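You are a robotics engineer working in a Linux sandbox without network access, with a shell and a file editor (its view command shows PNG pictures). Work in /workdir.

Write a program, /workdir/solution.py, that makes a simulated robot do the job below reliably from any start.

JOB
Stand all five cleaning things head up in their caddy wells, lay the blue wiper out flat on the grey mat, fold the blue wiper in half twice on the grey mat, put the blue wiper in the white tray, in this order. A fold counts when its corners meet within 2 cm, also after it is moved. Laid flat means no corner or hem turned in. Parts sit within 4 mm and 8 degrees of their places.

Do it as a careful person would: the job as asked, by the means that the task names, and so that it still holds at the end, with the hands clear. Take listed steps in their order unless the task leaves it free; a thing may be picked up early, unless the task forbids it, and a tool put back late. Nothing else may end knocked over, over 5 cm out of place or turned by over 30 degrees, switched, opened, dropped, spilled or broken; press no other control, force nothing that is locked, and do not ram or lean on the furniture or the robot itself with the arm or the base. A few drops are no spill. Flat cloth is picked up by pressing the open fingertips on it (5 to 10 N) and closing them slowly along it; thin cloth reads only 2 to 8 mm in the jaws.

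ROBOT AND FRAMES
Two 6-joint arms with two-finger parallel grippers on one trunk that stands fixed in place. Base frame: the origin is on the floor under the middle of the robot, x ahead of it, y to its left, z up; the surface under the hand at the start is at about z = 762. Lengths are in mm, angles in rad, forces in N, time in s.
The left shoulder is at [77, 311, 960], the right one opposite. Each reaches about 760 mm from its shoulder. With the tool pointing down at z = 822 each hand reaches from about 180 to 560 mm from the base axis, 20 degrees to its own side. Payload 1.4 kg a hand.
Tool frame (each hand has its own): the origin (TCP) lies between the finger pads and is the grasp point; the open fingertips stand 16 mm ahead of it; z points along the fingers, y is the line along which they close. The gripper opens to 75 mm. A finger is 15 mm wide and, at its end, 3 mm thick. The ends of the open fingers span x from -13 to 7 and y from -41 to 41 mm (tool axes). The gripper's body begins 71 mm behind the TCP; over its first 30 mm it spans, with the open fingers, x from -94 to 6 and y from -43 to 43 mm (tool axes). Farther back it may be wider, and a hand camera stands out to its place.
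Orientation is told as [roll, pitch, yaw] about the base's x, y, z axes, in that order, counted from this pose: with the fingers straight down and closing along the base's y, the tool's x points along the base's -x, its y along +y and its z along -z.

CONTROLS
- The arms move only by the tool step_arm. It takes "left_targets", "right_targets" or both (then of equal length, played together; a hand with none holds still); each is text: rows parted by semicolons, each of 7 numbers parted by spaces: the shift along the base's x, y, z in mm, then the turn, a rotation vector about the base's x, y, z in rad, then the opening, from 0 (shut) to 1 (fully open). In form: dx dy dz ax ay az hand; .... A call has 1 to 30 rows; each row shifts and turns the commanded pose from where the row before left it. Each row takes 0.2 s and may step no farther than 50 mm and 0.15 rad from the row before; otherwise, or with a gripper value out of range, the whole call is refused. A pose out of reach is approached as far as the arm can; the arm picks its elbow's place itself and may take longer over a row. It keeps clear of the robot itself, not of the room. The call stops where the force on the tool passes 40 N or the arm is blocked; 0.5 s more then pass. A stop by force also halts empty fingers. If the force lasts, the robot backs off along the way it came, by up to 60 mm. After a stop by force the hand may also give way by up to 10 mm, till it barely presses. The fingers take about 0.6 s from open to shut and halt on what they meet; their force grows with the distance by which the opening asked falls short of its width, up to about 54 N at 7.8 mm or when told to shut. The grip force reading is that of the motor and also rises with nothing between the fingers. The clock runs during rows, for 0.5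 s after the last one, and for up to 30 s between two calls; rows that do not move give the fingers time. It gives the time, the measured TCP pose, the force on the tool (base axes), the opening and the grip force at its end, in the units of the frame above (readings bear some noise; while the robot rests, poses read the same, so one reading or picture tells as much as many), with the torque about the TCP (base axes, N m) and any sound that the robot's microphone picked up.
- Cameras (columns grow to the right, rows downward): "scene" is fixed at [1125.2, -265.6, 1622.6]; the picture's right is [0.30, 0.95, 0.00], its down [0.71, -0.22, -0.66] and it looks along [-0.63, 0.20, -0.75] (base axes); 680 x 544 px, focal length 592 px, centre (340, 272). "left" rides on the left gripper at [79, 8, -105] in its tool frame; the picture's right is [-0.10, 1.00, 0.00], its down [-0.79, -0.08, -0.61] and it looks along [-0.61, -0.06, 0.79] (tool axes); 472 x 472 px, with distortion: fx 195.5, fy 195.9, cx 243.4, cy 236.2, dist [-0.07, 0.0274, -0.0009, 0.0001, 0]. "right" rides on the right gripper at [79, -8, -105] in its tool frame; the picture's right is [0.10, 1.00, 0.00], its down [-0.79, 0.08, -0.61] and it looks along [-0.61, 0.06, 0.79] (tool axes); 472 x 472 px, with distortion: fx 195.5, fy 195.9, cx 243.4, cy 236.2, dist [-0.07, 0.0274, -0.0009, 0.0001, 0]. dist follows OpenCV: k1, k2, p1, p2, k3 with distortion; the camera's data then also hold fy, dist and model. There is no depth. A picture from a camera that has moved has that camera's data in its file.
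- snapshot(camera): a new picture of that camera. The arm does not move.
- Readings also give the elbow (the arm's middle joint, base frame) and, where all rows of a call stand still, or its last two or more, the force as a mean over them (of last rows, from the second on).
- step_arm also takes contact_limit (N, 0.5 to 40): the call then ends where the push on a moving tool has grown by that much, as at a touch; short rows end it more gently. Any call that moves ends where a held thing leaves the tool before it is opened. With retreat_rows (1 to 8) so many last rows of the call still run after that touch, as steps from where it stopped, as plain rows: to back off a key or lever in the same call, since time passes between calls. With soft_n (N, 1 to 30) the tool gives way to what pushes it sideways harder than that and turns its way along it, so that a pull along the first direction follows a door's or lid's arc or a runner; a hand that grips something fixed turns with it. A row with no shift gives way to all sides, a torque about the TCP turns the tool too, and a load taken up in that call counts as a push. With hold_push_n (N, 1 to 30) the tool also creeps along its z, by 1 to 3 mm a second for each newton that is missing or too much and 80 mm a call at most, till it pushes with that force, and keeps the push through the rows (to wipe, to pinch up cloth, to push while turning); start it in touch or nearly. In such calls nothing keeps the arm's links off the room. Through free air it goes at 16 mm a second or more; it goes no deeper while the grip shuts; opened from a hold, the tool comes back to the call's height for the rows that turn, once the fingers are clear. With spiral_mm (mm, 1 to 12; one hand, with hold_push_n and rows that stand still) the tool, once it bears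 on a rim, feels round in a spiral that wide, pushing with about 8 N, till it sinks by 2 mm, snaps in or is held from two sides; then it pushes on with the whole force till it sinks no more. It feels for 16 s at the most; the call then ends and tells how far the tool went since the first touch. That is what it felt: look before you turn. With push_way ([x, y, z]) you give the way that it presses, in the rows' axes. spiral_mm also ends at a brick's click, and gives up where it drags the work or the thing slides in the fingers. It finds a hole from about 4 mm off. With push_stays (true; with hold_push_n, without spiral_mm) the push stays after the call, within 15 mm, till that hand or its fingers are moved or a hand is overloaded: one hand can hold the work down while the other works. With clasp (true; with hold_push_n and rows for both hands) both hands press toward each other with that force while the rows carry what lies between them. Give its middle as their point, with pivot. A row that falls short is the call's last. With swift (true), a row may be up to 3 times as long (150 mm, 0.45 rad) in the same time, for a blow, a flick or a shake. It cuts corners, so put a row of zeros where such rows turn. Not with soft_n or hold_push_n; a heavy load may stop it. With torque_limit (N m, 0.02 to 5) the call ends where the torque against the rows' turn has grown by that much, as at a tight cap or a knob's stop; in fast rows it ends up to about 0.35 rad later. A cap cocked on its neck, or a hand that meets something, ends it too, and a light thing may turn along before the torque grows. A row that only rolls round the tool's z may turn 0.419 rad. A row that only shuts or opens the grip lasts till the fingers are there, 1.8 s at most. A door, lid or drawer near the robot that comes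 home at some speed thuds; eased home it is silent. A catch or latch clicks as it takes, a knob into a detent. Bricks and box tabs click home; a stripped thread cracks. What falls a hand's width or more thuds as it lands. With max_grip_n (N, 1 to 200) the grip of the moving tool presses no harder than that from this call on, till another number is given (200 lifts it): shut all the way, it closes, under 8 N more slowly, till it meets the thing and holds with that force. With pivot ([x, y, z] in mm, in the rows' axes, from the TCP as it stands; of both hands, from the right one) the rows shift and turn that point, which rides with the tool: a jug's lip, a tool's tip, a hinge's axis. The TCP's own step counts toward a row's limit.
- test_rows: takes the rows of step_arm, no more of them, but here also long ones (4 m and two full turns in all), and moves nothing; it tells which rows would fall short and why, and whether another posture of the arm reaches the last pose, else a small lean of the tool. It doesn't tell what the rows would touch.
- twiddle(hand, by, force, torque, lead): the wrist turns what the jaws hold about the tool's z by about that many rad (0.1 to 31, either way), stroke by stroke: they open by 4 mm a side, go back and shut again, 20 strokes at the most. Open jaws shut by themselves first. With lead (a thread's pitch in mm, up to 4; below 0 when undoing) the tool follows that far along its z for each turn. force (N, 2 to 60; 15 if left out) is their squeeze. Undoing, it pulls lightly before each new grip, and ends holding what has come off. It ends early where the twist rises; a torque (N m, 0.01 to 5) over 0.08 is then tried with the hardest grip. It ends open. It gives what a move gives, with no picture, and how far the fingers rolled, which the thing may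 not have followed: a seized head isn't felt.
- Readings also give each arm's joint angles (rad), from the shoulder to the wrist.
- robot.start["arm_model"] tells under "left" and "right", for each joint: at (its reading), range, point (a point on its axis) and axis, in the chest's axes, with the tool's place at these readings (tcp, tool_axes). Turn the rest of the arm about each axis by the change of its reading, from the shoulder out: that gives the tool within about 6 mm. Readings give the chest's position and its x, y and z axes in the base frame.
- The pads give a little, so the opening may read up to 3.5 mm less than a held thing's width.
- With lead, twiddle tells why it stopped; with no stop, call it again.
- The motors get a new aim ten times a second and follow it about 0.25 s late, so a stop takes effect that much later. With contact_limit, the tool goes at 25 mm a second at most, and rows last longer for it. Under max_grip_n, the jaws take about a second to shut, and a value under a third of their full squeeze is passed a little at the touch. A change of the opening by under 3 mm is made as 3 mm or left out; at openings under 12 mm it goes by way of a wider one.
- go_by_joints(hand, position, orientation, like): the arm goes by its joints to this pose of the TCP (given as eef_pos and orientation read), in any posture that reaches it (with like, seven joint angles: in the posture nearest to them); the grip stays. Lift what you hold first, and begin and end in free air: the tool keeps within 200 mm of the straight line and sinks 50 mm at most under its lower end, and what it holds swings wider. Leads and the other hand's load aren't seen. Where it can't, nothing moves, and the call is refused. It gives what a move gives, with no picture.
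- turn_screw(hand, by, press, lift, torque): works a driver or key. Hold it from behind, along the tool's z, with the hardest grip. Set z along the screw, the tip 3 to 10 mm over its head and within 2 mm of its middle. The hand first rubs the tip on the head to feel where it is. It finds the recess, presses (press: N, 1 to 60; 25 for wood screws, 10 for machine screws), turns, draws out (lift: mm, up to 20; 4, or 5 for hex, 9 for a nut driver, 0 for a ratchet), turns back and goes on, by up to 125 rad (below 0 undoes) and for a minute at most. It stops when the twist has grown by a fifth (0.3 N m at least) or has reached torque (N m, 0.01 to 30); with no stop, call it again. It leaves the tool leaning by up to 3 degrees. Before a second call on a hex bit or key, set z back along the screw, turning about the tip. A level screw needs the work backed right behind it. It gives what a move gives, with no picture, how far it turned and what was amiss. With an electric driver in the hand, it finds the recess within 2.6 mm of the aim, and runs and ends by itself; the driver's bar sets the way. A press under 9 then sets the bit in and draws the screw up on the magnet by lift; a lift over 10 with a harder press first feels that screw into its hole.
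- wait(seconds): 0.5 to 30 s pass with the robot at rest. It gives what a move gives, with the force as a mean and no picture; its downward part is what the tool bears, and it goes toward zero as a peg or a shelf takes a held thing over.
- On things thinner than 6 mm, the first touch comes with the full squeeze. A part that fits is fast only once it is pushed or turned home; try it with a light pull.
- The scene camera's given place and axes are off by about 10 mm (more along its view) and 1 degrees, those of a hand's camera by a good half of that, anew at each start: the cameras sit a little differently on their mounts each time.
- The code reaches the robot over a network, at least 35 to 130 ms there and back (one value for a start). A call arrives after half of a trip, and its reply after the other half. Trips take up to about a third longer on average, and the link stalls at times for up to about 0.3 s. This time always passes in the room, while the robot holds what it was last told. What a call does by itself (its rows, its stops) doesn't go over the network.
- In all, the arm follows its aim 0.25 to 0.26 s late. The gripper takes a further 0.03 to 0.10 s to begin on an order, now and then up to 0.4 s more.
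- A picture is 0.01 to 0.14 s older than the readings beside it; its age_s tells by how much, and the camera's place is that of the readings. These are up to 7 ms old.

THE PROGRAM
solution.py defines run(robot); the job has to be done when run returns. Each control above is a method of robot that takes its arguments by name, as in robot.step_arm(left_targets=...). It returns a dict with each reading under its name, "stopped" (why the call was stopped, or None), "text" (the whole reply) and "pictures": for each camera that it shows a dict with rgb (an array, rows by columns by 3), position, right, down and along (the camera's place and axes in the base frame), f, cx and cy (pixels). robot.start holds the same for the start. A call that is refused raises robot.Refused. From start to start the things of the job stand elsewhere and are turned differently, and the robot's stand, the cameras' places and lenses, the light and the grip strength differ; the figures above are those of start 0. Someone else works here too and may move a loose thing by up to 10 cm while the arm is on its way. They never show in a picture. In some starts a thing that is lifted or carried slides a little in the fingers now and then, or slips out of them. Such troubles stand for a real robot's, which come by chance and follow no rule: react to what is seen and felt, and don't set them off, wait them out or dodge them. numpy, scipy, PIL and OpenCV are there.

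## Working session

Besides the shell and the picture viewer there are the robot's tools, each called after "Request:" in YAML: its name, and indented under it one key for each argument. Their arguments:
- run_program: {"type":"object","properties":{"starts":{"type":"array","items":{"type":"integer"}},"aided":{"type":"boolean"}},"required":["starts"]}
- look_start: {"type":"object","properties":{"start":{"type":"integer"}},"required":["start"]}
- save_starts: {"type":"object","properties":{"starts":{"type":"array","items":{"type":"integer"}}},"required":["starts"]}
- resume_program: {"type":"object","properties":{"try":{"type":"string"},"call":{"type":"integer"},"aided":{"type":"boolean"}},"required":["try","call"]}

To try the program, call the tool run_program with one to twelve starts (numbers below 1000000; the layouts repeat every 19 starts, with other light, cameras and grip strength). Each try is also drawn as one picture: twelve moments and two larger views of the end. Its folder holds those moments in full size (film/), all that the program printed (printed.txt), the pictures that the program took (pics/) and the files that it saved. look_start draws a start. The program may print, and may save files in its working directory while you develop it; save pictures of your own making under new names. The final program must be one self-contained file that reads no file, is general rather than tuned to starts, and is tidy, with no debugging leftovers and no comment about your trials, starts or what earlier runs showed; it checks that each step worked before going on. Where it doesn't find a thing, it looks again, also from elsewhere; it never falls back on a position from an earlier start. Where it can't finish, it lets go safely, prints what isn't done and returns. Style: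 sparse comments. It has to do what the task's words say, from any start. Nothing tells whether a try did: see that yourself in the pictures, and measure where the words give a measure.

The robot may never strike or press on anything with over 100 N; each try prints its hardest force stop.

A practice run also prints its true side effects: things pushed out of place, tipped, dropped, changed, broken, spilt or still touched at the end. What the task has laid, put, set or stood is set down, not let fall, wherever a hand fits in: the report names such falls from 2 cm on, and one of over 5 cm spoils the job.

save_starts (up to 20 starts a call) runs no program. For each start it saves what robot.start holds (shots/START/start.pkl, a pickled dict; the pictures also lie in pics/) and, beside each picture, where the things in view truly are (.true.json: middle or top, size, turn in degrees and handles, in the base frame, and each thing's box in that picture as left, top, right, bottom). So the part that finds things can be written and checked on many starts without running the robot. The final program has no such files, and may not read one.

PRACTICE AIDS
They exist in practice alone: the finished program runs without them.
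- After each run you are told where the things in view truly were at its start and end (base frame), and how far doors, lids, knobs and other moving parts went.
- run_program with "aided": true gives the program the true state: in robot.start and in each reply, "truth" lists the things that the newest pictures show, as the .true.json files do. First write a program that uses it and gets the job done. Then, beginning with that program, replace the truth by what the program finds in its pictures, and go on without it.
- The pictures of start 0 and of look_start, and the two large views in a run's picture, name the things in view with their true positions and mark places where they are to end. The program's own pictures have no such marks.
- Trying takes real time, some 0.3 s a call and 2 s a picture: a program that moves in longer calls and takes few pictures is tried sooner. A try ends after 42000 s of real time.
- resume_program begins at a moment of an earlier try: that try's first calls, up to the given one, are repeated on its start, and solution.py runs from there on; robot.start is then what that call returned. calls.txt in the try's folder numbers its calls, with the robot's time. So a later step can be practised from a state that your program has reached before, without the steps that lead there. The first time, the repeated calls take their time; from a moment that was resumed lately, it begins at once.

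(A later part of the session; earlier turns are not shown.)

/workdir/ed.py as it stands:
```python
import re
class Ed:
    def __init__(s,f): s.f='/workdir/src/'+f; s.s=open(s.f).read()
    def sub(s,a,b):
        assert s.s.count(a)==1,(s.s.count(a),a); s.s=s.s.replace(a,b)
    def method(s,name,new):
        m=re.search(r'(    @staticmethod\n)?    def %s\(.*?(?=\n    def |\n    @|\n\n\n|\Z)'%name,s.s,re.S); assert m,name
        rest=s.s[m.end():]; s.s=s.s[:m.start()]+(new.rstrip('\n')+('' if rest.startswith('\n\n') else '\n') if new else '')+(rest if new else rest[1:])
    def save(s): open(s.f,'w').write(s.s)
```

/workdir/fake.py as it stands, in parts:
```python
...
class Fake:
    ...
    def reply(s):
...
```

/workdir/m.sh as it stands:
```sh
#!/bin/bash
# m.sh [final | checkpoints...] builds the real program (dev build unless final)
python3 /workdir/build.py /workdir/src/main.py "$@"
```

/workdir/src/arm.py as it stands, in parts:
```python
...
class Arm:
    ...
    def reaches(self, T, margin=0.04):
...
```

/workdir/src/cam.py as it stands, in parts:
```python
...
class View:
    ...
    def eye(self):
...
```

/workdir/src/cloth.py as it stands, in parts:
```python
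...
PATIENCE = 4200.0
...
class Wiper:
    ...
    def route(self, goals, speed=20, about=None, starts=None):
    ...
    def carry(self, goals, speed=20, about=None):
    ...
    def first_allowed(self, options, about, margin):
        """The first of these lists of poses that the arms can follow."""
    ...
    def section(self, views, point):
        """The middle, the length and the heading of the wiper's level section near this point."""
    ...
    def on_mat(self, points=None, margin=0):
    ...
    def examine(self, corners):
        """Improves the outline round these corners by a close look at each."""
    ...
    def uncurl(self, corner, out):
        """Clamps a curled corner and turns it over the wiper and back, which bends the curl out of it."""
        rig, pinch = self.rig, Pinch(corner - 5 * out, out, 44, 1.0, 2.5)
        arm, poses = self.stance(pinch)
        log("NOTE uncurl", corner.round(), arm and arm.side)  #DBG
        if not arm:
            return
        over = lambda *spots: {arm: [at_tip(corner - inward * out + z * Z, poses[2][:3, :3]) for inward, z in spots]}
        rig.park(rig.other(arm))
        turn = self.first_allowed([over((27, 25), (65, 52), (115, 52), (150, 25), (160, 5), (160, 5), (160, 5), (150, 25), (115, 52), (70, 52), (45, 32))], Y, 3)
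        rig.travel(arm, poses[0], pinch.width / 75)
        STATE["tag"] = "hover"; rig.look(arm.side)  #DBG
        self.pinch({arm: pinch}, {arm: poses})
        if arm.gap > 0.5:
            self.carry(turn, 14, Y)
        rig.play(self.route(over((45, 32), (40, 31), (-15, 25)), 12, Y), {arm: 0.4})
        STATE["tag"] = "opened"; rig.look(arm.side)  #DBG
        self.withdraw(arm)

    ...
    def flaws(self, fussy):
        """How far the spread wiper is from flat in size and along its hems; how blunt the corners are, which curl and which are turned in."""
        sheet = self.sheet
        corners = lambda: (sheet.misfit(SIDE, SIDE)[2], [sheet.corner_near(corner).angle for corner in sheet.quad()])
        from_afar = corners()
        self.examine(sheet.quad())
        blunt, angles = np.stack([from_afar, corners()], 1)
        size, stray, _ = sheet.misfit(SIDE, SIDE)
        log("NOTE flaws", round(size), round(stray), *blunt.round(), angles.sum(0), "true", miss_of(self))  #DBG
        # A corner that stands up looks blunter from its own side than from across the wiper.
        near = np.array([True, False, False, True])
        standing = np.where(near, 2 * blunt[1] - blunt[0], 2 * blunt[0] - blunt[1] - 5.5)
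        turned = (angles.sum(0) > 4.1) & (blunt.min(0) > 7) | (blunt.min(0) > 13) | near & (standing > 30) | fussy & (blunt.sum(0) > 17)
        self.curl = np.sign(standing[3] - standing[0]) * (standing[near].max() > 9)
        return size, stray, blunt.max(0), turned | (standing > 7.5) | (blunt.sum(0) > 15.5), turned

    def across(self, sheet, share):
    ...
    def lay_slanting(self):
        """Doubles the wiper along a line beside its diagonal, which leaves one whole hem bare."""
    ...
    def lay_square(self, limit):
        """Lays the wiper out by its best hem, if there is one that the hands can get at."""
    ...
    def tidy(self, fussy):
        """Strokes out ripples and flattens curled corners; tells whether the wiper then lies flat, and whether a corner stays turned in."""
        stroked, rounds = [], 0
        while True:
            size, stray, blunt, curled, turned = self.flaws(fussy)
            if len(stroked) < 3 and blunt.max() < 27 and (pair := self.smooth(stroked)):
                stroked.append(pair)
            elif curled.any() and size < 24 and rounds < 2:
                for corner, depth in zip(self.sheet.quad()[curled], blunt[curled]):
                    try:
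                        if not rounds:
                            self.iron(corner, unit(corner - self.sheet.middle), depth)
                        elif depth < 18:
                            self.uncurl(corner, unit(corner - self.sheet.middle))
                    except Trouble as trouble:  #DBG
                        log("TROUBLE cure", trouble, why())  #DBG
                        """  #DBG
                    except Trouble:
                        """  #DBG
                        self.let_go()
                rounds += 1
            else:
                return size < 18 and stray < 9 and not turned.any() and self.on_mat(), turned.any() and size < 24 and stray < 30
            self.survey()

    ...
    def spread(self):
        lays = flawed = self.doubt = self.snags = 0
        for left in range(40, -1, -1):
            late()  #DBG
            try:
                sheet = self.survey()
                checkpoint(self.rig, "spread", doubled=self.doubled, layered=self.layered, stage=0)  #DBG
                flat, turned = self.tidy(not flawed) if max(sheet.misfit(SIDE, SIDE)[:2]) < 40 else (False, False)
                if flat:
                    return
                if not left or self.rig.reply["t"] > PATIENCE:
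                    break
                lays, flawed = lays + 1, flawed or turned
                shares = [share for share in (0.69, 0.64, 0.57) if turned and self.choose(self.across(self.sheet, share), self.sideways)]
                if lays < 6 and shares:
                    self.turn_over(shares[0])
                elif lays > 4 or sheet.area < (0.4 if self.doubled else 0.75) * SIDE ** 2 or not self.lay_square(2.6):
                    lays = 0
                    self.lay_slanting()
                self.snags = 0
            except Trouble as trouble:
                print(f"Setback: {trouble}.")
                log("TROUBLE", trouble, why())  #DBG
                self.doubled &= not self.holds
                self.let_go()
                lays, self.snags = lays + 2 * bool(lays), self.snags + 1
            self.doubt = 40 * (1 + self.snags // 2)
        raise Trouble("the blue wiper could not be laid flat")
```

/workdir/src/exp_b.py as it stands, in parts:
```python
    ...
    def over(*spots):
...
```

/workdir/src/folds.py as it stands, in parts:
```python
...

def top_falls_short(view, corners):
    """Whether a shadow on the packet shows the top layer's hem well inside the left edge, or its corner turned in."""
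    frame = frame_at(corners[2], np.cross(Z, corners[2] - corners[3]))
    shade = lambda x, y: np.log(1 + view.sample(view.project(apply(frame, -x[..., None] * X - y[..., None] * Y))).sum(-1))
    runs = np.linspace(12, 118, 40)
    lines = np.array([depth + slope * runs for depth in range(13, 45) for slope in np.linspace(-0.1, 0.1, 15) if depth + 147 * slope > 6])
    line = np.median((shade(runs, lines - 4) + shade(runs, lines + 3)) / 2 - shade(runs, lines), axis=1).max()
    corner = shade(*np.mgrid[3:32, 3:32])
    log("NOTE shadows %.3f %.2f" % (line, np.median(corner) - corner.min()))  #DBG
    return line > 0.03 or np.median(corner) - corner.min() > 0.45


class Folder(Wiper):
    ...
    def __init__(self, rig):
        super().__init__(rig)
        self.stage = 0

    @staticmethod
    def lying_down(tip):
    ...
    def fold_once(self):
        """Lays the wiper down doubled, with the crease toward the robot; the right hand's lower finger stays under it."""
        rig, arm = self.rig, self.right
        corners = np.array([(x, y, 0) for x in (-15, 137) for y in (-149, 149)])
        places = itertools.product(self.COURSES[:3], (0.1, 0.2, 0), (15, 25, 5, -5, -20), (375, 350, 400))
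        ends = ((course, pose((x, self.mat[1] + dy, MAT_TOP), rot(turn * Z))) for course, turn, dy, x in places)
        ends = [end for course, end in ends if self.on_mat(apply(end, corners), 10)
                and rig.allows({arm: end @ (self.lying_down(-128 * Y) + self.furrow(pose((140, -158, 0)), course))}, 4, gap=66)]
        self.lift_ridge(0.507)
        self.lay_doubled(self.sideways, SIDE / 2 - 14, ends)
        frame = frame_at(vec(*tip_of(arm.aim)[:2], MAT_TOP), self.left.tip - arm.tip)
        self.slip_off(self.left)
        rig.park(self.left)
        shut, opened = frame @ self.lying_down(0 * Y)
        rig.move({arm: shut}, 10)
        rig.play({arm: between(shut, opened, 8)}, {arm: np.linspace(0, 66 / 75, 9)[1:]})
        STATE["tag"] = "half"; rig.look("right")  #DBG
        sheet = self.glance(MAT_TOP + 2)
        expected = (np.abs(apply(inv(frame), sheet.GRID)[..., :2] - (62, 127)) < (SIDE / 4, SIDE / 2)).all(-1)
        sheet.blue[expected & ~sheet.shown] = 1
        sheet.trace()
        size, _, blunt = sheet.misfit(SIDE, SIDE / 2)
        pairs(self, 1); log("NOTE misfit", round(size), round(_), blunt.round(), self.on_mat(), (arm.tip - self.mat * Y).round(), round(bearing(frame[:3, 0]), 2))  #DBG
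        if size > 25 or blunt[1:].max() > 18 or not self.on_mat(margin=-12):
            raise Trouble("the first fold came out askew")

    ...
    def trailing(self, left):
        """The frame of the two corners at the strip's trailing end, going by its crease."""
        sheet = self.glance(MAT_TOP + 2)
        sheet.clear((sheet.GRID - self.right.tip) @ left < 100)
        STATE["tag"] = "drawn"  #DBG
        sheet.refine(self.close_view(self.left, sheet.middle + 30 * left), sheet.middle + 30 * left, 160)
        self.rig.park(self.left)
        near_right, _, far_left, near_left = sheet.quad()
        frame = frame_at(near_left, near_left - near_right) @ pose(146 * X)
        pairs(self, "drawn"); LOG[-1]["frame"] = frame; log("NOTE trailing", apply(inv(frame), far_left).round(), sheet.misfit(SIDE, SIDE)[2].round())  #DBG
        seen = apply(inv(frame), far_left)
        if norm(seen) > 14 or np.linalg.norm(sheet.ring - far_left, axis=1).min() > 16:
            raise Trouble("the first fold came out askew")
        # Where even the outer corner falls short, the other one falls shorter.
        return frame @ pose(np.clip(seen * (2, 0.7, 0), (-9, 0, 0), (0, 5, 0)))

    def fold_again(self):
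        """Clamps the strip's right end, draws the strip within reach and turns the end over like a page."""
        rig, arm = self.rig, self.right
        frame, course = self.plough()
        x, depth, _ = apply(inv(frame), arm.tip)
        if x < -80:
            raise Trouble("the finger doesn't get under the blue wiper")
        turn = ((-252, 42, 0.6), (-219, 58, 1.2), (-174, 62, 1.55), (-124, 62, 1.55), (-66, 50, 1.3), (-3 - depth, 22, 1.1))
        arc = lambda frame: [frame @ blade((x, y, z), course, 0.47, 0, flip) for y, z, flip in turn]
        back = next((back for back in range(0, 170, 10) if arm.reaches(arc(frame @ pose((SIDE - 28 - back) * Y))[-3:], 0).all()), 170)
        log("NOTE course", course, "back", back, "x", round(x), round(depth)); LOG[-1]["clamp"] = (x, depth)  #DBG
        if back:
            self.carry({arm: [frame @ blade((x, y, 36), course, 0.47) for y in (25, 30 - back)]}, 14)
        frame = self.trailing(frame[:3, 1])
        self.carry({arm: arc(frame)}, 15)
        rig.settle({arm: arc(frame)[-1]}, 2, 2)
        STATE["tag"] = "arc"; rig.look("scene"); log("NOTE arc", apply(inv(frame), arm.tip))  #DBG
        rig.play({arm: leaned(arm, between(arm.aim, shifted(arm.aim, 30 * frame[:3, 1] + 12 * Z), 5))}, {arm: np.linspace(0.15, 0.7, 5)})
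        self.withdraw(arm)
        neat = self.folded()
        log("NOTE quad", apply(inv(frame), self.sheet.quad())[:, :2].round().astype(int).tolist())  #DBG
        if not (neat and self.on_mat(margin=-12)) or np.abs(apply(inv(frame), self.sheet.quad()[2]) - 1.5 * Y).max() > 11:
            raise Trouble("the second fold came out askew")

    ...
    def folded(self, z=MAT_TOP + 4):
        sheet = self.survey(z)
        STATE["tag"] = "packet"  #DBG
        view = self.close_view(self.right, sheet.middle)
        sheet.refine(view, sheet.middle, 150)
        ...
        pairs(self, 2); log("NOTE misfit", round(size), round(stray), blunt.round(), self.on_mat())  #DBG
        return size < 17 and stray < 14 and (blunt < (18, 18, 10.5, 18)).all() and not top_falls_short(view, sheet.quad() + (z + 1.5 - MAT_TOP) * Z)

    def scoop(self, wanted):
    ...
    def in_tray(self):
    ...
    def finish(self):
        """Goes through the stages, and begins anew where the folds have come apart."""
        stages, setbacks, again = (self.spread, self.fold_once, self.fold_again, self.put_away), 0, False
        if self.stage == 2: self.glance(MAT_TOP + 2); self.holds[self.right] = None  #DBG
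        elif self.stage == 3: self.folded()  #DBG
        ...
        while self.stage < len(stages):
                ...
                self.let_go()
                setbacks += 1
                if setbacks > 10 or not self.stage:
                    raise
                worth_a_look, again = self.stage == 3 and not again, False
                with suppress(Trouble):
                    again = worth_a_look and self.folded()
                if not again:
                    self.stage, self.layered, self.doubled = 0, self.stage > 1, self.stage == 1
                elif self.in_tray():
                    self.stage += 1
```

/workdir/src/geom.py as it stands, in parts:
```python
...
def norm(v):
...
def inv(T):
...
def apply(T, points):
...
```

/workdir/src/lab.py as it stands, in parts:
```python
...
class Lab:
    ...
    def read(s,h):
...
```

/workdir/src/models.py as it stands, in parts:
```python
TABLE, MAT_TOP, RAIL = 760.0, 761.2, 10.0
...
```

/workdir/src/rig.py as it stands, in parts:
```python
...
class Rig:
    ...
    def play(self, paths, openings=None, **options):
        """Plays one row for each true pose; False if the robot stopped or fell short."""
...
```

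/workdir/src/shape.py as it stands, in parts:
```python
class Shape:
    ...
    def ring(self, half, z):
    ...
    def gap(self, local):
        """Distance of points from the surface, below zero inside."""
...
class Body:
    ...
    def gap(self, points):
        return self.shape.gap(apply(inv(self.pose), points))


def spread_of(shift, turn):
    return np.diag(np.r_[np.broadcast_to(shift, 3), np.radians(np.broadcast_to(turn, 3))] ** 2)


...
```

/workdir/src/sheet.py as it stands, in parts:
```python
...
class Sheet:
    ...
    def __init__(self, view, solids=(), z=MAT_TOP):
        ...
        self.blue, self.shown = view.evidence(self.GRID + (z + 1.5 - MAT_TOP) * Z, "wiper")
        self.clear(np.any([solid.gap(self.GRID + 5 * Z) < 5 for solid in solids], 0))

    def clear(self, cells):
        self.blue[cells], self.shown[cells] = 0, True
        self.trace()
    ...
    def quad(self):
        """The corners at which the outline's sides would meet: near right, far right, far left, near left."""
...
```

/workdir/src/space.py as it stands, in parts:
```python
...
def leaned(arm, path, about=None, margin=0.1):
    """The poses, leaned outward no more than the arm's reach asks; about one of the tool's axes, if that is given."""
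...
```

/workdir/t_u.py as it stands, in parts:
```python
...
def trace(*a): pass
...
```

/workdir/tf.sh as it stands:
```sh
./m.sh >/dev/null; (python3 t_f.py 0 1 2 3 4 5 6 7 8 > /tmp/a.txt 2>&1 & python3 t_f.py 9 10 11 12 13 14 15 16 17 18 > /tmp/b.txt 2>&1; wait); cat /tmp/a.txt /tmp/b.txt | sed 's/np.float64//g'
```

View /workdir/v/a.png

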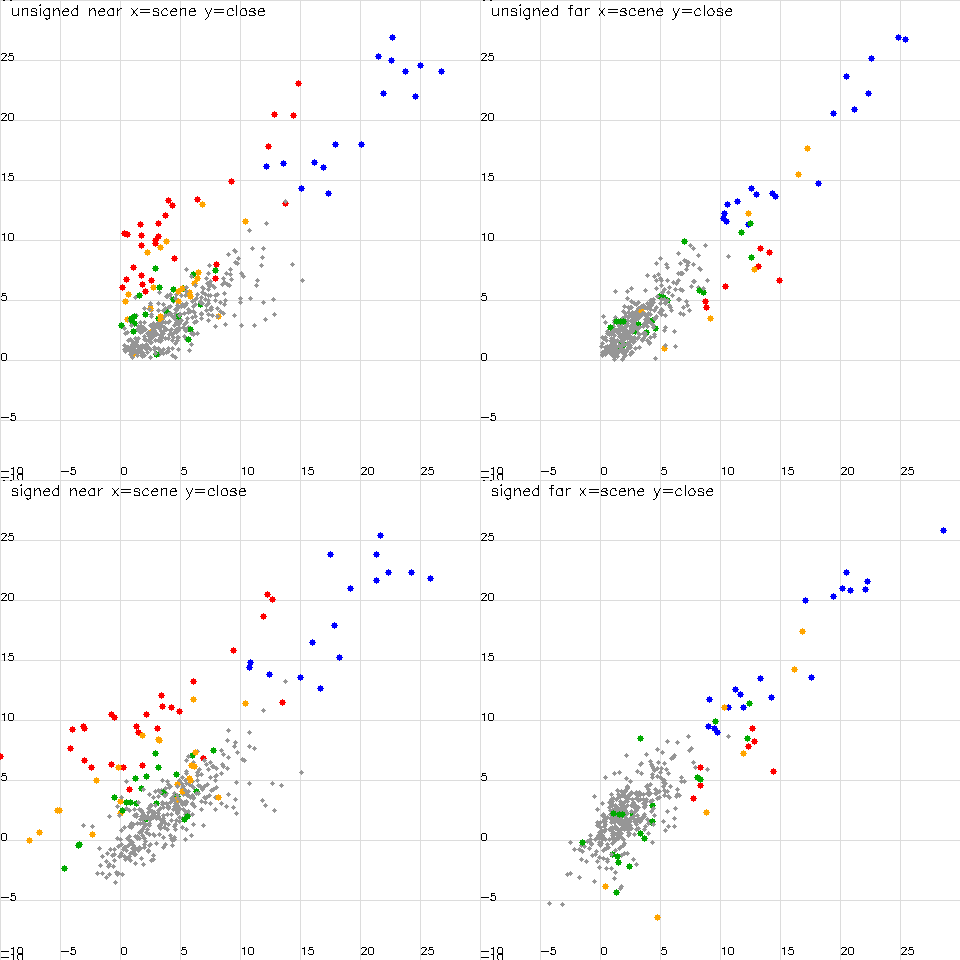

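```bash
cd /workdir && cat > /tmp/e1.py <<'E'
from ed import Ed
e=Ed('sheet.py')
e.sub('''        self.clear(np.any([solid.gap(self.GRID + 5 * Z) < 5 for solid in solids], 0))

    def clear(self, cells):
''','''        under, behind = np.zeros((2, *self.shown.shape), bool)
        for points in (solid.vertices() for solid in solids):
            under |= self.within(points, 3)
            behind |= self.within(view.eye + (points - view.eye) * (view.eye[2] - z) / (view.eye[2] - points[:, 2:]), 3)
        self.clear(under | behind)
        # Behind the things, the outline is taken to run on.
        behind &= ~under
        oblong = self.area > 0.8 * cv2.contourArea(np.float32(self.box[:, :2]))
        self.blue[behind], self.shown[behind] = self.within(self.quad() if oblong else self.ring)[behind], False
        self.trace()

    def cells(self, points):
        return np.int32(np.clip(np.round((points - self.GRID[0, 0])[:, :2] / self.CELL), 0, np.array(self.shown.shape) - 1))

    def within(self, points, margin=0):
        mask = cv2.fillConvexPoly(np.zeros(self.shown.shape, np.uint8), cv2.convexHull(self.cells(points)[:, ::-1].copy()), 1)
        return cv2.dilate(mask, cv2.getStructuringElement(cv2.MORPH_ELLIPSE, (2 * margin + 1,) * 2)) > 0

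    def clear(self, cells):
''')
e.save()
e=Ed('shape.py')
e.sub('''        return self.shape.gap(apply(inv(self.pose), points))
''','''        return self.shape.gap(apply(inv(self.pose), points))

    def vertices(self):
        rings = [self.shape.ring(half, z) for section in self.shape.sections for z, half in zip(section[:2], section[2:4])]
        return apply(self.pose, np.concatenate(rings))
''')
e.save()
e=Ed('cloth.py')
e.sub('''        from_afar = corners()
        self.examine(sheet.quad())
        blunt, angles = np.stack([from_afar, corners()], 1)
''','''        from_afar, in_sight = corners(), sheet.shown[tuple(sheet.cells(0.95 * sheet.quad() + 0.05 * sheet.middle).T)]
        self.examine(sheet.quad())
        blunt, angles = np.stack([np.where(in_sight, from_afar, corners()), corners()], 1)
''')
e.sub('''which curl and which are turned in."""''','''which curl, stand up or are turned in."""''')
e.sub('''        return size, stray, blunt.max(0), turned | (standing > 7.5) | (blunt.sum(0) > 15.5), turned
''','''        erect = (np.where(near, 1, -1) * (blunt[1] - blunt[0]) > 3.8) & (np.abs(blunt.max(0) - 13) < 5)
        return size, stray, blunt.max(0), turned | (standing > 7.5) | (blunt.sum(0) > 15.5), erect, turned
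''')
e.sub('''            size, stray, blunt, curled, turned = self.flaws(fussy)
''','''            size, stray, blunt, curled, erect, turned = self.flaws(fussy)
            curled &= erect | (rounds == 0)
''')
e.sub('''                        elif depth < 18:
''','''                        else:
''')
e.save()
E
PYTHONPATH=. python3 /tmp/e1.py && ./m.sh && time python3 t_36.py 144_306:308; cat t_u.py; grep -n "def leaned" -A22 src/*.py
```

```text
[1192.47  296.74 1456.63] (34.369570179325706, 29.35548093312689, array([23.89,  2.92,  2.06,  9.76])) [[376.0, -178.0], [520.0, -157.0], [496.0, 101.0], [340.0, 123.0]]
# offline: uncurl and iron at each corner
exec(open('fake.py').read())
def log(*a): pass
LOG.append({})
def trace(*a): pass
for n in map(int,sys.argv[1:]):
    rig=layout_rig(n); w=Folder(rig); rig.park(); res=[]
    for dx in (0,-20):
      w.sheet=rect(w.place(dx),294,294)
      for c in w.sheet.quad():
        r=''
        for f in (lambda:w.iron(c,unit(c-w.sheet.middle),8),lambda:w.uncurl(c,unit(c-w.sheet.middle))):
            k=rig.robot.n
            try: f(); r+='+' if rig.robot.n>k else '0'
            except Trouble as t: r+='!'+str(t)[9:24]; w.let_go()
        res.append(r)
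    print(n,w.place()[:2],*res,rig.robot.near)
src/space.py:46:def leaned(arm, path, about=None, margin=0.1):
src/space.py-47-    """The poses, leaned outward no more than the arm's reach asks; about one of the tool's axes, if that is given."""
src/space.py-48-    path = np.reshape(path, (-1, 4, 4))
src/space.py-49-    tips = tip_of(path)
src/space.py-50-    axes = np.cross(unit(level(tips - arm.chain.base)), Z) if about is None else -path[:, :3, :3] @ about
src/space.py-51-
src/space.py-52-    def by(leans):
src/space.py-53-        turned = Rotation.from_rotvec((axes * leans[..., None]).reshape(-1, 3)).as_matrix()
src/space.py-54-        return at_tip(tips, turned.reshape(leans.shape + (3, 3)) @ path[:, :3, :3])
src/space.py-55-
src/space.py-56-    leans = np.arange(0, 1.5, 0.05)
src/space.py-57-    margins = arm.chain.margin(arm.joints_for(by(np.tile(leans[:, None], len(path)))))
src/space.py-58-    least = leans[(np.minimum(margins, margin) - leans[:, None] * 1e-3).argmax(0)]
src/space.py-59-    if len(path) > 2:
src/space.py-60-        least[:-1] = ndimage.uniform_filter1d(ndimage.maximum_filter1d(least, 3), 3)[:-1]
src/space.py-61-    return by(least)
real	0m1.166s
user	0m0.989s
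sys	0m0.133s
```

View /workdir/v/a.png

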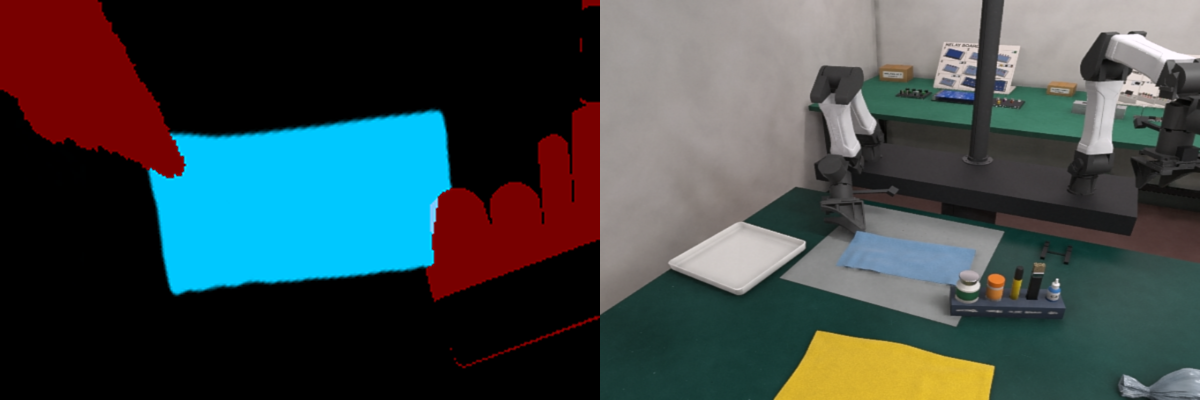

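```bash
cd /workdir && cat > /tmp/e1.py <<'E'
from ed import Ed
e=Ed('sheet.py')
e.sub('self.within(self.quad() if oblong else self.ring)','self.within(self.box if oblong else self.ring)')
e.save()
e=Ed('cloth.py')
e.sub('''        turn = self.first_allowed([over((27, 25), (65, 52), (115, 52), (150, 25), (160, 5), (160, 5), (160, 5), (150, 25), (115, 52), (70, 52), (45, 32))], Y, 3)
''','''        turn = over((27, 25), (65, 52), (115, 52), (150, 25), (160, 5), (160, 5), (160, 5), (150, 25), (115, 52), (70, 52), (45, 32))
        about = Y if arm.reaches(leaned(arm, turn[arm], Y)).all() else None
        self.first_allowed([turn], about, 3)
''')
e.sub('''            self.carry(turn, 14, Y)
        rig.play(self.route(over((45, 32), (40, 31), (-15, 25)), 12, Y), {arm: 0.4})
''','''            self.carry(turn, 14, about)
        rig.play(self.route(over((45, 32), (40, 31), (-15, 25)), 12, about), {arm: 0.4})
''')
e.save()
E
PYTHONPATH=. python3 /tmp/e1.py && ./m.sh && time python3 t_36.py 144_306:308; grep -n "def reaches" -A6 src/arm.py;  grep -n "def allows" -A10 src/rig.py; python3 t_u.py 16 1 2 5 12 18; cat ov.sh; grep -c SETBACK runs/144_*/dbg.txt
```

```text
[1192.47  296.74 1456.63] (6.5178185222314085, 29.461264327798396, array([24.01,  2.8 ,  0.79,  3.15])) [[376.0, -178.0], [520.0, -157.0], [493.0, 132.0], [341.0, 115.0]]
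75:    def reaches(self, T, margin=0.04):
76-        return self.chain.margin(self.joints_for(np.asarray(T))) > margin
77-
78-    def balls(self, T, gap=None):
79-        """Centres and radii of balls that fill the load, the hand and the arm at tool poses T."""
80-        hand = np.r_[self.load, hand_balls(self.gap if gap is None else gap)]
81-        T = np.asarray(T)
144:    def allows(self, paths, margin=6, **options):
145-        STATE["asked"] = (self, paths, options)  #DBG
146-        return all(arm.reaches(path, 0.02).all() for arm, path in paths.items()) and self.clearance(paths, **options).min() > margin
147-
148-    def travel(self, arm, goal, opening=None):
149-        """Swings the arm to a pose, over or round what is in the way."""
150-        if arm.tip[2] < TABLE + 35:
151-            self.play({arm: leaned(arm, between(arm.aim, shifted(arm.aim, 60 * Z), 3))})
152-        start, gap = arm.aim, max(arm.gap, 75 * (opening or 0))
153-        lowest = lambda path: np.min((lambda centres, radii: centres[..., 2] - radii)(*arm.balls(path, gap)), -1)
154-        floor = min(TABLE + 80, lowest([start, goal]).min() - 3)
16 [490. -88.] ++ ++ ++ ++ ++ ++ ++ ++ (91, 'l', 'hover')
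1 [ 440. -128.] ++ ++ ++ ++ ++ ++ ++ ++ (22, 'l', 'hover')
2 [420. -78.] ++ ++ ++ ++ ++ ++ ++ ++ (22, 'l', 'hover')
5 [490. -28.] ++ ++ ++ ++ ++ ++ ++ ++ (91, 'l', 'hover')
12 [420.  22.] ++ ++ ++ ++ ++ ++ ++ ++ (30, 'r', 'hover')
18 [ 440. -128.] ++ ++ ++ ++ ++ ++ ++ ++ (22, 'l', 'hover')
#!/bin/bash
# ov.sh NNN : batch overview
for d in runs/$1_*; do echo -n "== ${d#*start}"; grep 'PAIRS [12d]\|TROUBLE\|DONE\|LEFT\|NOTE brush -\?1' $d/dbg.txt | sed 's/ xy .*//; s/ [lr] reach.*//; s/TROUBLE SETBACK the/!!/; s/TROUBLE/!/; s/PAIRS /P/; s/\. */ /g; s/^\[[0-9]* #\([0-9]*\)\]/\1/; s/NOTE brush \(-\?1\).*/b\1/; s/NOTE //; s/ the / /g; s/blue wiper/w/; s/came out //; s/ \]/]/; s/\[ /[/' | uniq -f1 -c | awk '{c=$1; $1=""; printf " |%s%s", $0, (c>1?" x"c:"")}' | tr -s ' '; echo; done
runs/144_start300/dbg.txt:1
runs/144_start301/dbg.txt:1
runs/144_start302/dbg.txt:0
runs/144_start303/dbg.txt:0
runs/144_start305/dbg.txt:0
runs/144_start306/dbg.txt:4
runs/144_start308/dbg.txt:2
runs/144_start314/dbg.txt:0
runs/144_start315/dbg.txt:0
runs/144_start316/dbg.txt:2
runs/144_start317/dbg.txt:3
runs/144_start318/dbg.txt:0
real	0m1.484s
user	0m1.093s
sys	0m0.142s
```

View /workdir/v/a.png

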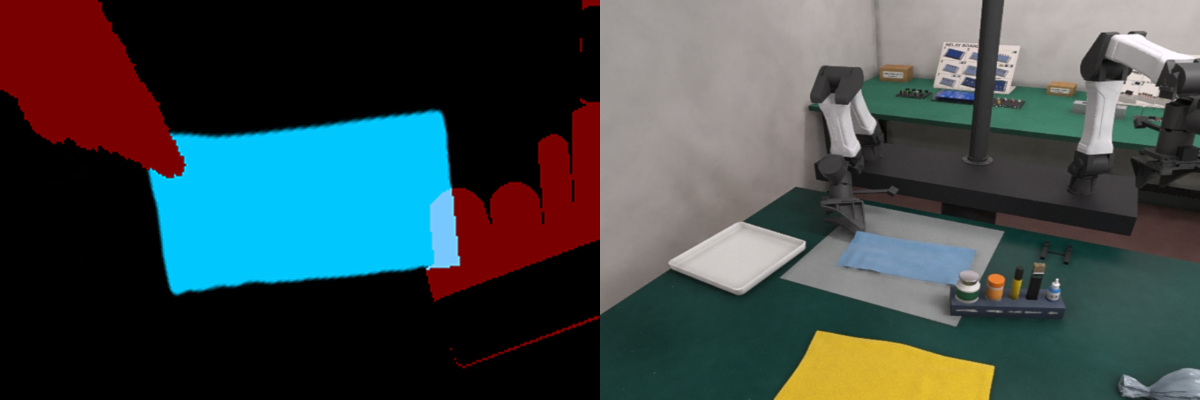

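```bash
cd /workdir && cat > /tmp/e1.py <<'E'
from ed import Ed
e=Ed('cloth.py')
e.sub('''        lays = flawed = self.doubt = self.snags = 0
''','''        lays = slantings = flawed = self.doubt = self.snags = 0
''')
e.sub('''or not self.lay_square(2.6):
                    lays = 0
                    self.lay_slanting()
''','''or not self.lay_square(min(2.8 + 0.3 * slantings, 4)):
                    lays = 0
                    self.lay_slanting()
                    slantings += 1
''')
e.save()
E
PYTHONPATH=. python3 /tmp/e1.py; ./ov.sh 144; ./ov.sh 142
```

```text
== 300 | 195 LEFT [] | 322 P1 [7 5] | 341 Pdrawn [6 5] | 352 P2 [11 10 8 4 6 7] | 377 P2 [11 9 8 5 6 7] | 377 !! w doesn't lie folded in tray | 382 P2 [11 9 8 5 6 7] | 415 ! there is no room to lay w down | 489 ! w hangs folded | 665 P1 [5 4] | 683 Pdrawn [5 9] | 695 P2 [4 10 13 7 11 8] | 720 P2 [2 6 11 4 11 8] | 720 DONE
== 301 | 187 LEFT [] | 315 P1 [4 4] | 333 Pdrawn [3 2] | 343 P2 [4 6 7 4 7 4] | 367 P2 [6 9 13 3 8 5] | 367 !! w doesn't lie folded in tray | 372 P2 [6 9 13 3 8 5] | 572 ! cure there is no room to lay w down | 598 b1 | 608 P1 [4 3] | 627 Pdrawn [5 10] | 637 P2 [2 12 11 12 12 5] | 661 P2 [6 9 9 13 12 3] | 661 DONE
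== 302 | 187 LEFT [] | 290 P1 [7 4] | 307 Pdrawn [7 4] | 319 P2 [6 5 9 3 8 9] | 344 P2 [4 4 9 3 9 9] | 344 DONE | 454 P1 [4 7] | 473 Pdrawn [4 4] | 485 P2 [3 11 5 9 3 9] | 510 P2 [1 6 3 5 4 7] | 510 DONE | 616 P1 [4 7] | 635 Pdrawn [4 3] | 646 P2 [4 10 8 7 8 8] | 672 P2 [3 6 6 5 8 8] | 672 DONE
== 303 | 258 LEFT [] | 291 ! there is no room to lay w down | 366 ! w hangs folded x3 | 902 ! LATE
== 305 | 216 LEFT [] | 341 P1 [9 6] | 359 Pdrawn [6 5] | 369 P2 [12 10 6 5 15 12] | 394 P2 [13 9 7 5 17 13] | 394 DONE | 498 P1 [5 6] | 517 Pdrawn [5 8] | 528 P2 [3 9 5 7 6 6] | 552 P2 [3 4 4 4 6 5] | 552 DONE
== 306 | 187 LEFT [] | 308 P1 [3 5] | 308 !! first fold askew | 361 ! w hangs folded | 511 P1 [1 3] | 511 !! first fold askew | 686 P1 [4 18] | 705 Pdrawn [4 20] | 716 P2 [14 24 4 31 12 27] | 740 P2 [16 20 9 26 15 29] | 740 !! w doesn't lie folded in tray | 745 P2 [16 20 9 26 15 29] | 934 P1 [11 4] | 934 !! first fold askew | 963 ! LATE
== 308 | 227 LEFT [] | 337 P1 [3 5] | 356 Pdrawn [3 10] | 367 P2 [3 17 16 16 15 3] | 378 !! fingers don't hold w | 385 P2 [3 17 16 15 14 3] | 396 !! fingers don't hold w | 486 ! w hangs folded x2 | 874 P1 [3 4] | 894 Pdrawn [3 3] | 905 P2 [12 11 3 3 10 9] | 930 P2 [5 7 5 2 7 9] | 930 DONE
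== 314 | 195 LEFT [] | 303 P1 [4 7] | 322 Pdrawn [4 3] | 335 P2 [3 4 4 1 4 4] | 359 P2 [2 2 4 1 5 5] | 359 DONE | 465 P1 [4 5] | 482 Pdrawn [4 5] | 493 P2 [2 12 15 12 14 12] | 517 P2 [2 8 12 11 13 11] | 517 DONE | 715 P1 [7 8] | 734 Pdrawn [2 7] | 746 P2 [4 9 4 6 7 9] | 770 P2 [4 8 5 5 7 9] | 770 DONE
== 315 | 236 LEFT [] | 268 ! there is no room to lay w down | 299 ! w hangs folded | 410 P1 [4 6] | 427 Pdrawn [4 6] | 439 P2 [9 11 5 5 5 8] | 463 P2 [7 7 5 3 5 4] | 463 DONE | 528 ! w hangs folded | 663 P1 [8 4] | 680 Pdrawn [8 5] | 692 P2 [5 14 13 9 8 6] | 716 P2 [3 10 9 7 7 6] | 716 DONE
== 316 | 187 LEFT [] | 314 P1 [13 22] | 334 Pdrawn [13 19] | 345 P2 [11 10 18 16 8 21] | 369 P2 [14 13 20 17 8 19] | 369 DONE | 476 P1 [12 7] | 496 Pdrawn [11 7] | 508 P2 [9 14 6 5 10 14] | 532 P2 [10 13 4 5 10 12] | 532 DONE | 641 P1 [8 46] | 661 Pdrawn [8 49] | 671 P2 [8 17 23 11 27 38] | 671 !! second fold askew | 799 P1 [7 2] | 819 Pdrawn [7 4] | 829 P2 [31 35 5 5 36 39] | 829 !! second fold askew | 870 ! LATE
== 317 | 187 LEFT [] | 319 P1 [2 7] | 338 Pdrawn [2 6] | 349 P2 [3 13 15 10 12 8] | 359 !! fingers don't hold w | 366 P2 [2 12 14 10 12 9] | 376 !! fingers don't hold w | 510 P1 [20 15] | 529 Pdrawn [20 14] | 540 P2 [8 7 24 12 16 26] | 564 P2 [12 9 24 10 12 20] | 564 !! w doesn't lie folded in tray | 569 P2 [12 9 24 10 12 20] | 593 ! w hangs folded | 727 P1 [4 5] | 745 Pdrawn [5 5] | 755 P2 [6 4 6 6 11 7] | 780 P2 [4 5 5 5 6 4] | 780 DONE
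== 318 | 204 LEFT [] | 348 P1 [2 7] | 368 Pdrawn [1 6] | 379 P2 [1 15 9 15 7 19] | 403 P2 [1 5 16 4 16 16] | 403 DONE | 557 b-1 x2 | 963 P1 [19 2] | 981 Pdrawn [15 2] | 992 P2 [13 12 13 2 2 2] | 1018 P2 [11 10 10 2 4 1] | 1018 DONE
== 188 | 196 LEFT [] | 338 P1 [6 5] | 357 Pdrawn [6 4] | 368 P2 [6 6 7 4 9 6] | 392 P2 [5 6 7 3 8 6] | 392 DONE
== 189 | 252 LEFT [] | 376 P1 [5 5] | 394 Pdrawn [3 4] | 404 P2 [3 5 7 6 9 5] | 428 P2 [13 13 18 6 10 5] | 428 !! w doesn't lie folded in tray | 433 P2 [13 13 18 6 10 5] | 465 ! hanging wiper isn't in sight | 583 b-1 | 593 P1 [9 5] | 612 Pdrawn [9 5] | 623 P2 [13 2 4 14 13 3] | 648 P2 [12 4 3 15 14 3] | 648 !! w doesn't lie folded in tray | 653 P2 [12 4 3 15 14 3] | 653 DONE
== 190 | 208 ! board brush has slipped out of fingers | 256 LEFT [] | 290 ! fingers don't get hold of w | 429 P1 [5 5] | 447 Pdrawn [3 6] | 458 P2 [2 64 67 64 67 18] | 458 !! second fold askew | 623 P1 [7 5] | 642 Pdrawn [16 5] | 652 P2 [16 21 13 6 15 18] | 652 !! second fold askew | 718 ! w hangs folded | 740 ! there is no room for left arm | 847 ! LATE
== 191 | 275 ! flux pen isn't where it was seen | 286 LEFT [] | 415 P1 [4 6] | 433 Pdrawn [4 5] | 444 P2 [2 2 6 4 7 7] | 469 P2 [2 2 7 2 8 7] | 469 DONE
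== 192 | 195 LEFT [] | 253 ! there is no room for left arm | 325 ! w hangs folded | 837 P1 [23 44] | 855 Pdrawn [20 43] | 866 P2 [26 27 49 5 41 44] | 890 P2 [13 13 37 4 29 32] | 890 !! w doesn't lie folded in tray | 895 P2 [13 13 37 4 29 32] | 895 ! LATE
== 193 | 195 LEFT [] | 319 P1 [2 7] | 337 Pdrawn [2 5] | 347 P2 [2 16 14 14 13 4] | 372 P2 [1 5 5 5 4 4] | 372 DONE
== 194 | 98 ! gel bottle has slipped out of fingers | 223 LEFT [] | 371 P1 [4 5] | 391 Pdrawn [4 11] | 402 P2 [4 10 10 7 7 4] | 426 P2 [3 8 7 6 6 5] | 426 DONE
== 195 | 219 LEFT [] | 237 ! there is no room for left arm | 370 P1 [10 6] | 389 Pdrawn [7 7] | 400 P2 [1 8 5 9 6 3] | 424 P2 [2 4 4 5 5 1] | 424 DONE
== 196 | 153 ! flux pen has slipped out of fingers | 245 LEFT [] | 307 ! w hangs folded | 327 ! there is no room for left arm | 491 P1 [9 15] | 510 Pdrawn [6 16] | 522 P2 [2 14 23 12 22 12] | 546 P2 [2 14 22 15 23 11] | 546 !! w doesn't lie folded in tray | 551 P2 [2 14 22 15 23 11] | 689 b-1 | 699 P1 [15 6] | 717 Pdrawn [15 24] | 728 P2 [18 16 7 15 15 15] | 728 !! second fold askew | 765 b-1 x2 | 854 P1 [7 5] | 872 Pdrawn [9 21] | 884 P2 [18 15 7 14 14 10] | 908 P2 [21 12 6 19 18 8] | 908 DONE
== 197 | 187 LEFT [] | 293 P1 [5 5] | 313 Pdrawn [6 4] | 323 P2 [6 8 5 4 4 4] | 347 P2 [3 3 3 3 4 3] | 347 DONE
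== 198 | 261 LEFT [] | 326 ! w hangs folded | 454 P1 [3 1] | 472 Pdrawn [6 2] | 483 P2 [6 5 4 1 2 2] | 508 P2 [5 4 3 1 2 1] | 508 DONE
== 199 | 188 LEFT [] | 295 P1 [6 8] | 315 Pdrawn [5 4] | 325 P2 [2 8 5 7 5 4] | 349 P2 [1 5 4 4 3 5] | 349 DONE
```

```bash
cd /workdir && cat > t_40.py <<'E'
# packet measures against the true corner distances
import re,glob,sys,numpy as np
nums=lambda s:[float(x) for x in re.findall(r'-?\d+\.?\d*',s)]
rows=[]
for d in sorted(glob.glob('runs/1[2-9]?_*/dbg.txt')):
    if int(d[5:8])<int(sys.argv[1]): continue
    L=open(d).read().split('\n'); tray=False; cur=None; first=None; drawn=None; mat=None
    for k,l in enumerate(L):
        b=l.split('] ',1)[-1]
        if 'PAIRS 1' in l: first=max(nums(b.split('xy')[0])[1:]); tray=False; mat=None
        if 'PAIRS drawn' in l: drawn=max(nums(b.split('xy')[0]))
        if 'NOTE trailing' in l: trail=nums(b)
        if 'over rim' in l: tray=True
        if 'PAIRS 2' in l and 'misfit' in L[k+1]:
            p=nums(b.split('xy')[0])[1:]; m=nums(L[k+1].split('misfit')[1]); sh=nums(L[k+2].split('shadows')[1]) if 'shadows' in L[k+2] else [0,0]
            sc=np.r_[m[0]/17,m[1]/14,np.array(m[2:6])/(18,18,10.5,18),sh[0]/0.03,sh[-1]/0.45]
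            if not tray: mat=(max(p),sc)
            elif tray is True and mat: rows.append((max(p),d[5:8]+'_'+d.split('start')[1].split('/')[0],l.split('#')[1].split(']')[0],first,drawn,mat,sc,p)); tray=2
print('true run n | P1 drawn mat | mat score | tray: size stray b0 b1 b2 b3 line dark')
for r in sorted(rows,key=lambda r:r[0]):
    if r[6].max()<1.0 and (r[0]>=15 or max(r[6].max(),r[5][1].max())>0.75): print('%2d'%r[0],r[1],r[2],'|',r[3],r[4],r[5][0],'| %.2f@%d |'%(r[5][1].max(),r[5][1].argmax()),' '.join('%3d'%(100*x) for x in r[6]),np.int32(r[7]))
T=np.array([(r[0],r[6].max(),r[5][1].max()) for r in rows])
for lim in (0.6,0.7,0.8,0.9,1,1.2,1.4):
    a=T[T[:,1]<lim,0]; print(lim,len(a),'of',len(T),'>=18:',(a>=18).sum(),'>=20:',(a>=20).sum(),'>20:',(a>20).sum())
E
python3 t_40.py 125
```

```text
true run n | P1 drawn mat | mat score | tray: size stray b0 b1 b2 b3 line dark
 5 142_195 424 | 10.0 7.0 9.0 | 0.76@4 |  41  28  16  11  57  22  43  26 [2 4 4 5 5 1]
 7 139_184 492 | 6.0 6.0 10.0 | 0.78@5 |  47  21  11  16  28  27  26  11 [1 5 7 5 7 6]
10 138_166 377 | 6.0 12.0 12.0 | 0.86@4 |  41  14  22   5  66  16  26  22 [ 3  5  9  2 10 10]
14 139_185 349 | 7.0 6.0 18.0 | 0.78@5 |  17  21  11  22  19  55  23  31 [ 3  7 11  4 11 14]
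15 139_186 633 | 7.0 6.0 15.0 | 0.41@0 |  35  42  33  11  28  55  23  37 [12 12 15  8  8 14]
16 139_182 710 | 8.0 8.0 20.0 | 0.71@1 |  41  21  16  11  19  16  33  24 [14  9  4  7 16 12]
16 139_185 767 | 4.0 11.0 20.0 | 0.65@0 |  35  28  22   5  19  55  30  22 [13 12 15 16 16  4]
16 144_318 403 | 7.0 6.0 19.0 | 0.50@5 |  35  42  16   5  28  44  20   6 [ 1  5 16  4 16 16]
17 144_305 394 | 9.0 6.0 15.0 | 0.67@4 |  29  21  22  11  47  11  40  17 [13  9  7  5 17 13]
18 127_136 353 | 13.0 9.0 18.0 | 0.86@4 |  35   7  11  11  85  16   0   0 [ 2 12 16 13 18  7]
19 137_162 371 | 12.0 12.0 21.0 | 0.72@5 |  58  14  11   5  57  27  26  13 [11  9  6 19 17  2]
20 139_181 954 | 12.0 13.0 25.0 | 0.53@0 |  47  21  11  22  19  16  36  17 [15 12  8  6 20 18]
20 144_316 369 | 22.0 19.0 21.0 | 0.67@4 |  76  35  38  11  47  33  56  31 [14 13 20 17  8 19]
21 142_196 908 | 7.0 21.0 18.0 | 0.51@7 |  17  14  11  33   9  11  26  66 [21 12  6 19 18  8]
26 127_139 379 | 23.0 22.0 29.0 | 0.44@5 |  17  14   5  44  66  16   0   0 [22  4  8 26 20 10]
26 127_149 860 | 8.0 6.0 9.0 | 0.29@0 |  58  42  16  16  38  55   0   0 [25 26  3  3 23 24]
0.6 76 of 98 >=18: 3 >=20: 2 >20: 1
0.7 81 of 98 >=18: 5 >=20: 4 >20: 3
0.8 82 of 98 >=18: 6 >=20: 5 >20: 3
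0.9 83 of 98 >=18: 7 >=20: 5 >20: 3
1 83 of 98 >=18: 7 >=20: 5 >20: 3
1.2 85 of 98 >=18: 8 >=20: 6 >20: 4
1.4 94 of 98 >=18: 16 >=20: 13 >20: 11
```

```bash
cd /workdir && cat > /tmp/e1.py <<'E'
from ed import Ed
e=Ed('folds.py')
e.sub('''def top_falls_short(view, corners):
    """Whether a shadow on the packet shows the top layer's hem well inside the left edge, or its corner turned in."""''','''def shadows(view, corners):
    """Over 1 where a shadow on the packet shows the top layer's hem well inside the left edge, or its corner turned in."""''')
e.sub('''    return line > 0.03 or np.median(corner) - corner.min() > 0.45
''','''    return max(line / 0.03, (np.median(corner) - corner.min()) / 0.45)
''')
e.sub('''        self.stage = 0

''','''        self.stage, self.setbacks = 0, [0] * 4

    def passable(self, *errors):
        """Whether these errors, as shares of their limits, are small enough; limits that are missed time after time ease a little."""
        return max(errors) < 1 + 0.12 * np.clip(self.setbacks[self.stage] - 1, 0, 3)

''')
e.sub('''        if size > 25 or blunt[1:].max() > 18 or not self.on_mat(margin=-12):
''','''        if not (self.passable(size / 25, *blunt[1:] / 18) and self.on_mat(margin=-12)):
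''')
e.sub('''        if norm(seen) > 14 or np.linalg.norm(sheet.ring - far_left, axis=1).min() > 16:
''','''        if not self.passable(norm(seen) / 14, np.linalg.norm(sheet.ring - far_left, axis=1).min() / 16):
''')
e.sub('''        if not (neat and self.on_mat(margin=-12)) or np.abs(apply(inv(frame), self.sheet.quad()[2]) - 1.5 * Y).max() > 11:
''','''        if not (neat and self.on_mat(margin=-12) and self.passable(*np.abs(apply(inv(frame), self.sheet.quad()[2]) - 1.5 * Y) / 11)):
''')
e.sub('''        return size < 17 and stray < 14 and (blunt < (18, 18, 10.5, 18)).all() and not top_falls_short(view, sheet.quad() + (z + 1.5 - MAT_TOP) * Z)
''','''        return self.passable(size / 17, stray / 14, *blunt / (18, 18, 10.5, 18), shadows(view, sheet.quad() + (z + 1.5 - MAT_TOP) * Z))
''')
e.sub('''        stages, setbacks, again = (self.spread, self.fold_once, self.fold_again, self.put_away), 0, False
''','''        stages, again = (self.spread, self.fold_once, self.fold_again, self.put_away), False
''')
e.sub('''                setbacks += 1
                if setbacks > 10 or not self.stage:
                    raise
''','''                self.setbacks[self.stage] += 1
                if sum(self.setbacks) > 12 or not self.stage:
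                    raise
''')
e.sub('''                if not again:
                    self.stage, self.layered, self.doubled = 0, self.stage > 1, self.stage == 1
                elif self.in_tray():
                    self.stage += 1
''','''                if again:
                    self.stage += int(self.in_tray())
                elif worth_a_look and self.in_tray() and self.rig.reply["t"] > 0.85 * PATIENCE:
                    raise
                else:
                    self.stage, self.layered, self.doubled = 0, self.stage > 1, self.stage == 1
''')
e.save()
E
PYTHONPATH=. python3 /tmp/e1.py; ./m.sh; ./tf.sh 2>&1 | tail -22; cat m.sh build.py
```

```text
Traceback (most recent call last):
  File "/workdir/t_f.py", line 29, in <module>
    setg(g); w.fold_again(); out.append([m[5:32] for m in msgs if 'NOTE pin' in m or 'course' in m])
             ~~~~~~~~~~~~^^
  File "<string>", line 152, in fold_again
  File "<string>", line 174, in folded
  File "<string>", line 17, in shadows
  File "<string>", line 14, in <lambda>
AttributeError: 'NoneType' object has no attribute 'sample'
Traceback (most recent call last):
  File "/workdir/t_f.py", line 29, in <module>
    setg(g); w.fold_again(); out.append([m[5:32] for m in msgs if 'NOTE pin' in m or 'course' in m])
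             ~~~~~~~~~~~~^^
  File "<string>", line 152, in fold_again
  File "<string>", line 174, in folded
  File "<string>", line 17, in shadows
  File "<string>", line 14, in <lambda>
AttributeError: 'NoneType' object has no attribute 'sample'
#!/bin/bash
# m.sh [final | checkpoints...] builds the real program (dev build unless final)
python3 /workdir/build.py /workdir/src/main.py "$@"
import sys,re,base64,zlib,glob
# build.py main.py [final | checkpoint-file]: concatenates the parts
parts=open('/workdir/parts.txt').read().split()
final=len(sys.argv)>2 and sys.argv[2]=='final'
txt=[open(f'/workdir/src/{p}.py').read().rstrip('\n') for p in parts if not(final and p=='debug')]+[open(sys.argv[1]).read().rstrip('\n')]
s='\n\n\n'.join(txt)+'\n'
if final: s=''.join(l for l in s.splitlines(True) if '#DBG' not in l)
elif len(sys.argv)>2:
    fs=[sorted(glob.glob(g))[-1] for g in sys.argv[2:]]; print('resume from',fs)
    s=s.replace('RESUME = None','RESUME = %r'%[base64.b64encode(zlib.compress(open(f,'rb').read())) for f in fs])
open('/workdir/solution.py','w').write(s); compile(s,'solution.py','exec')
```

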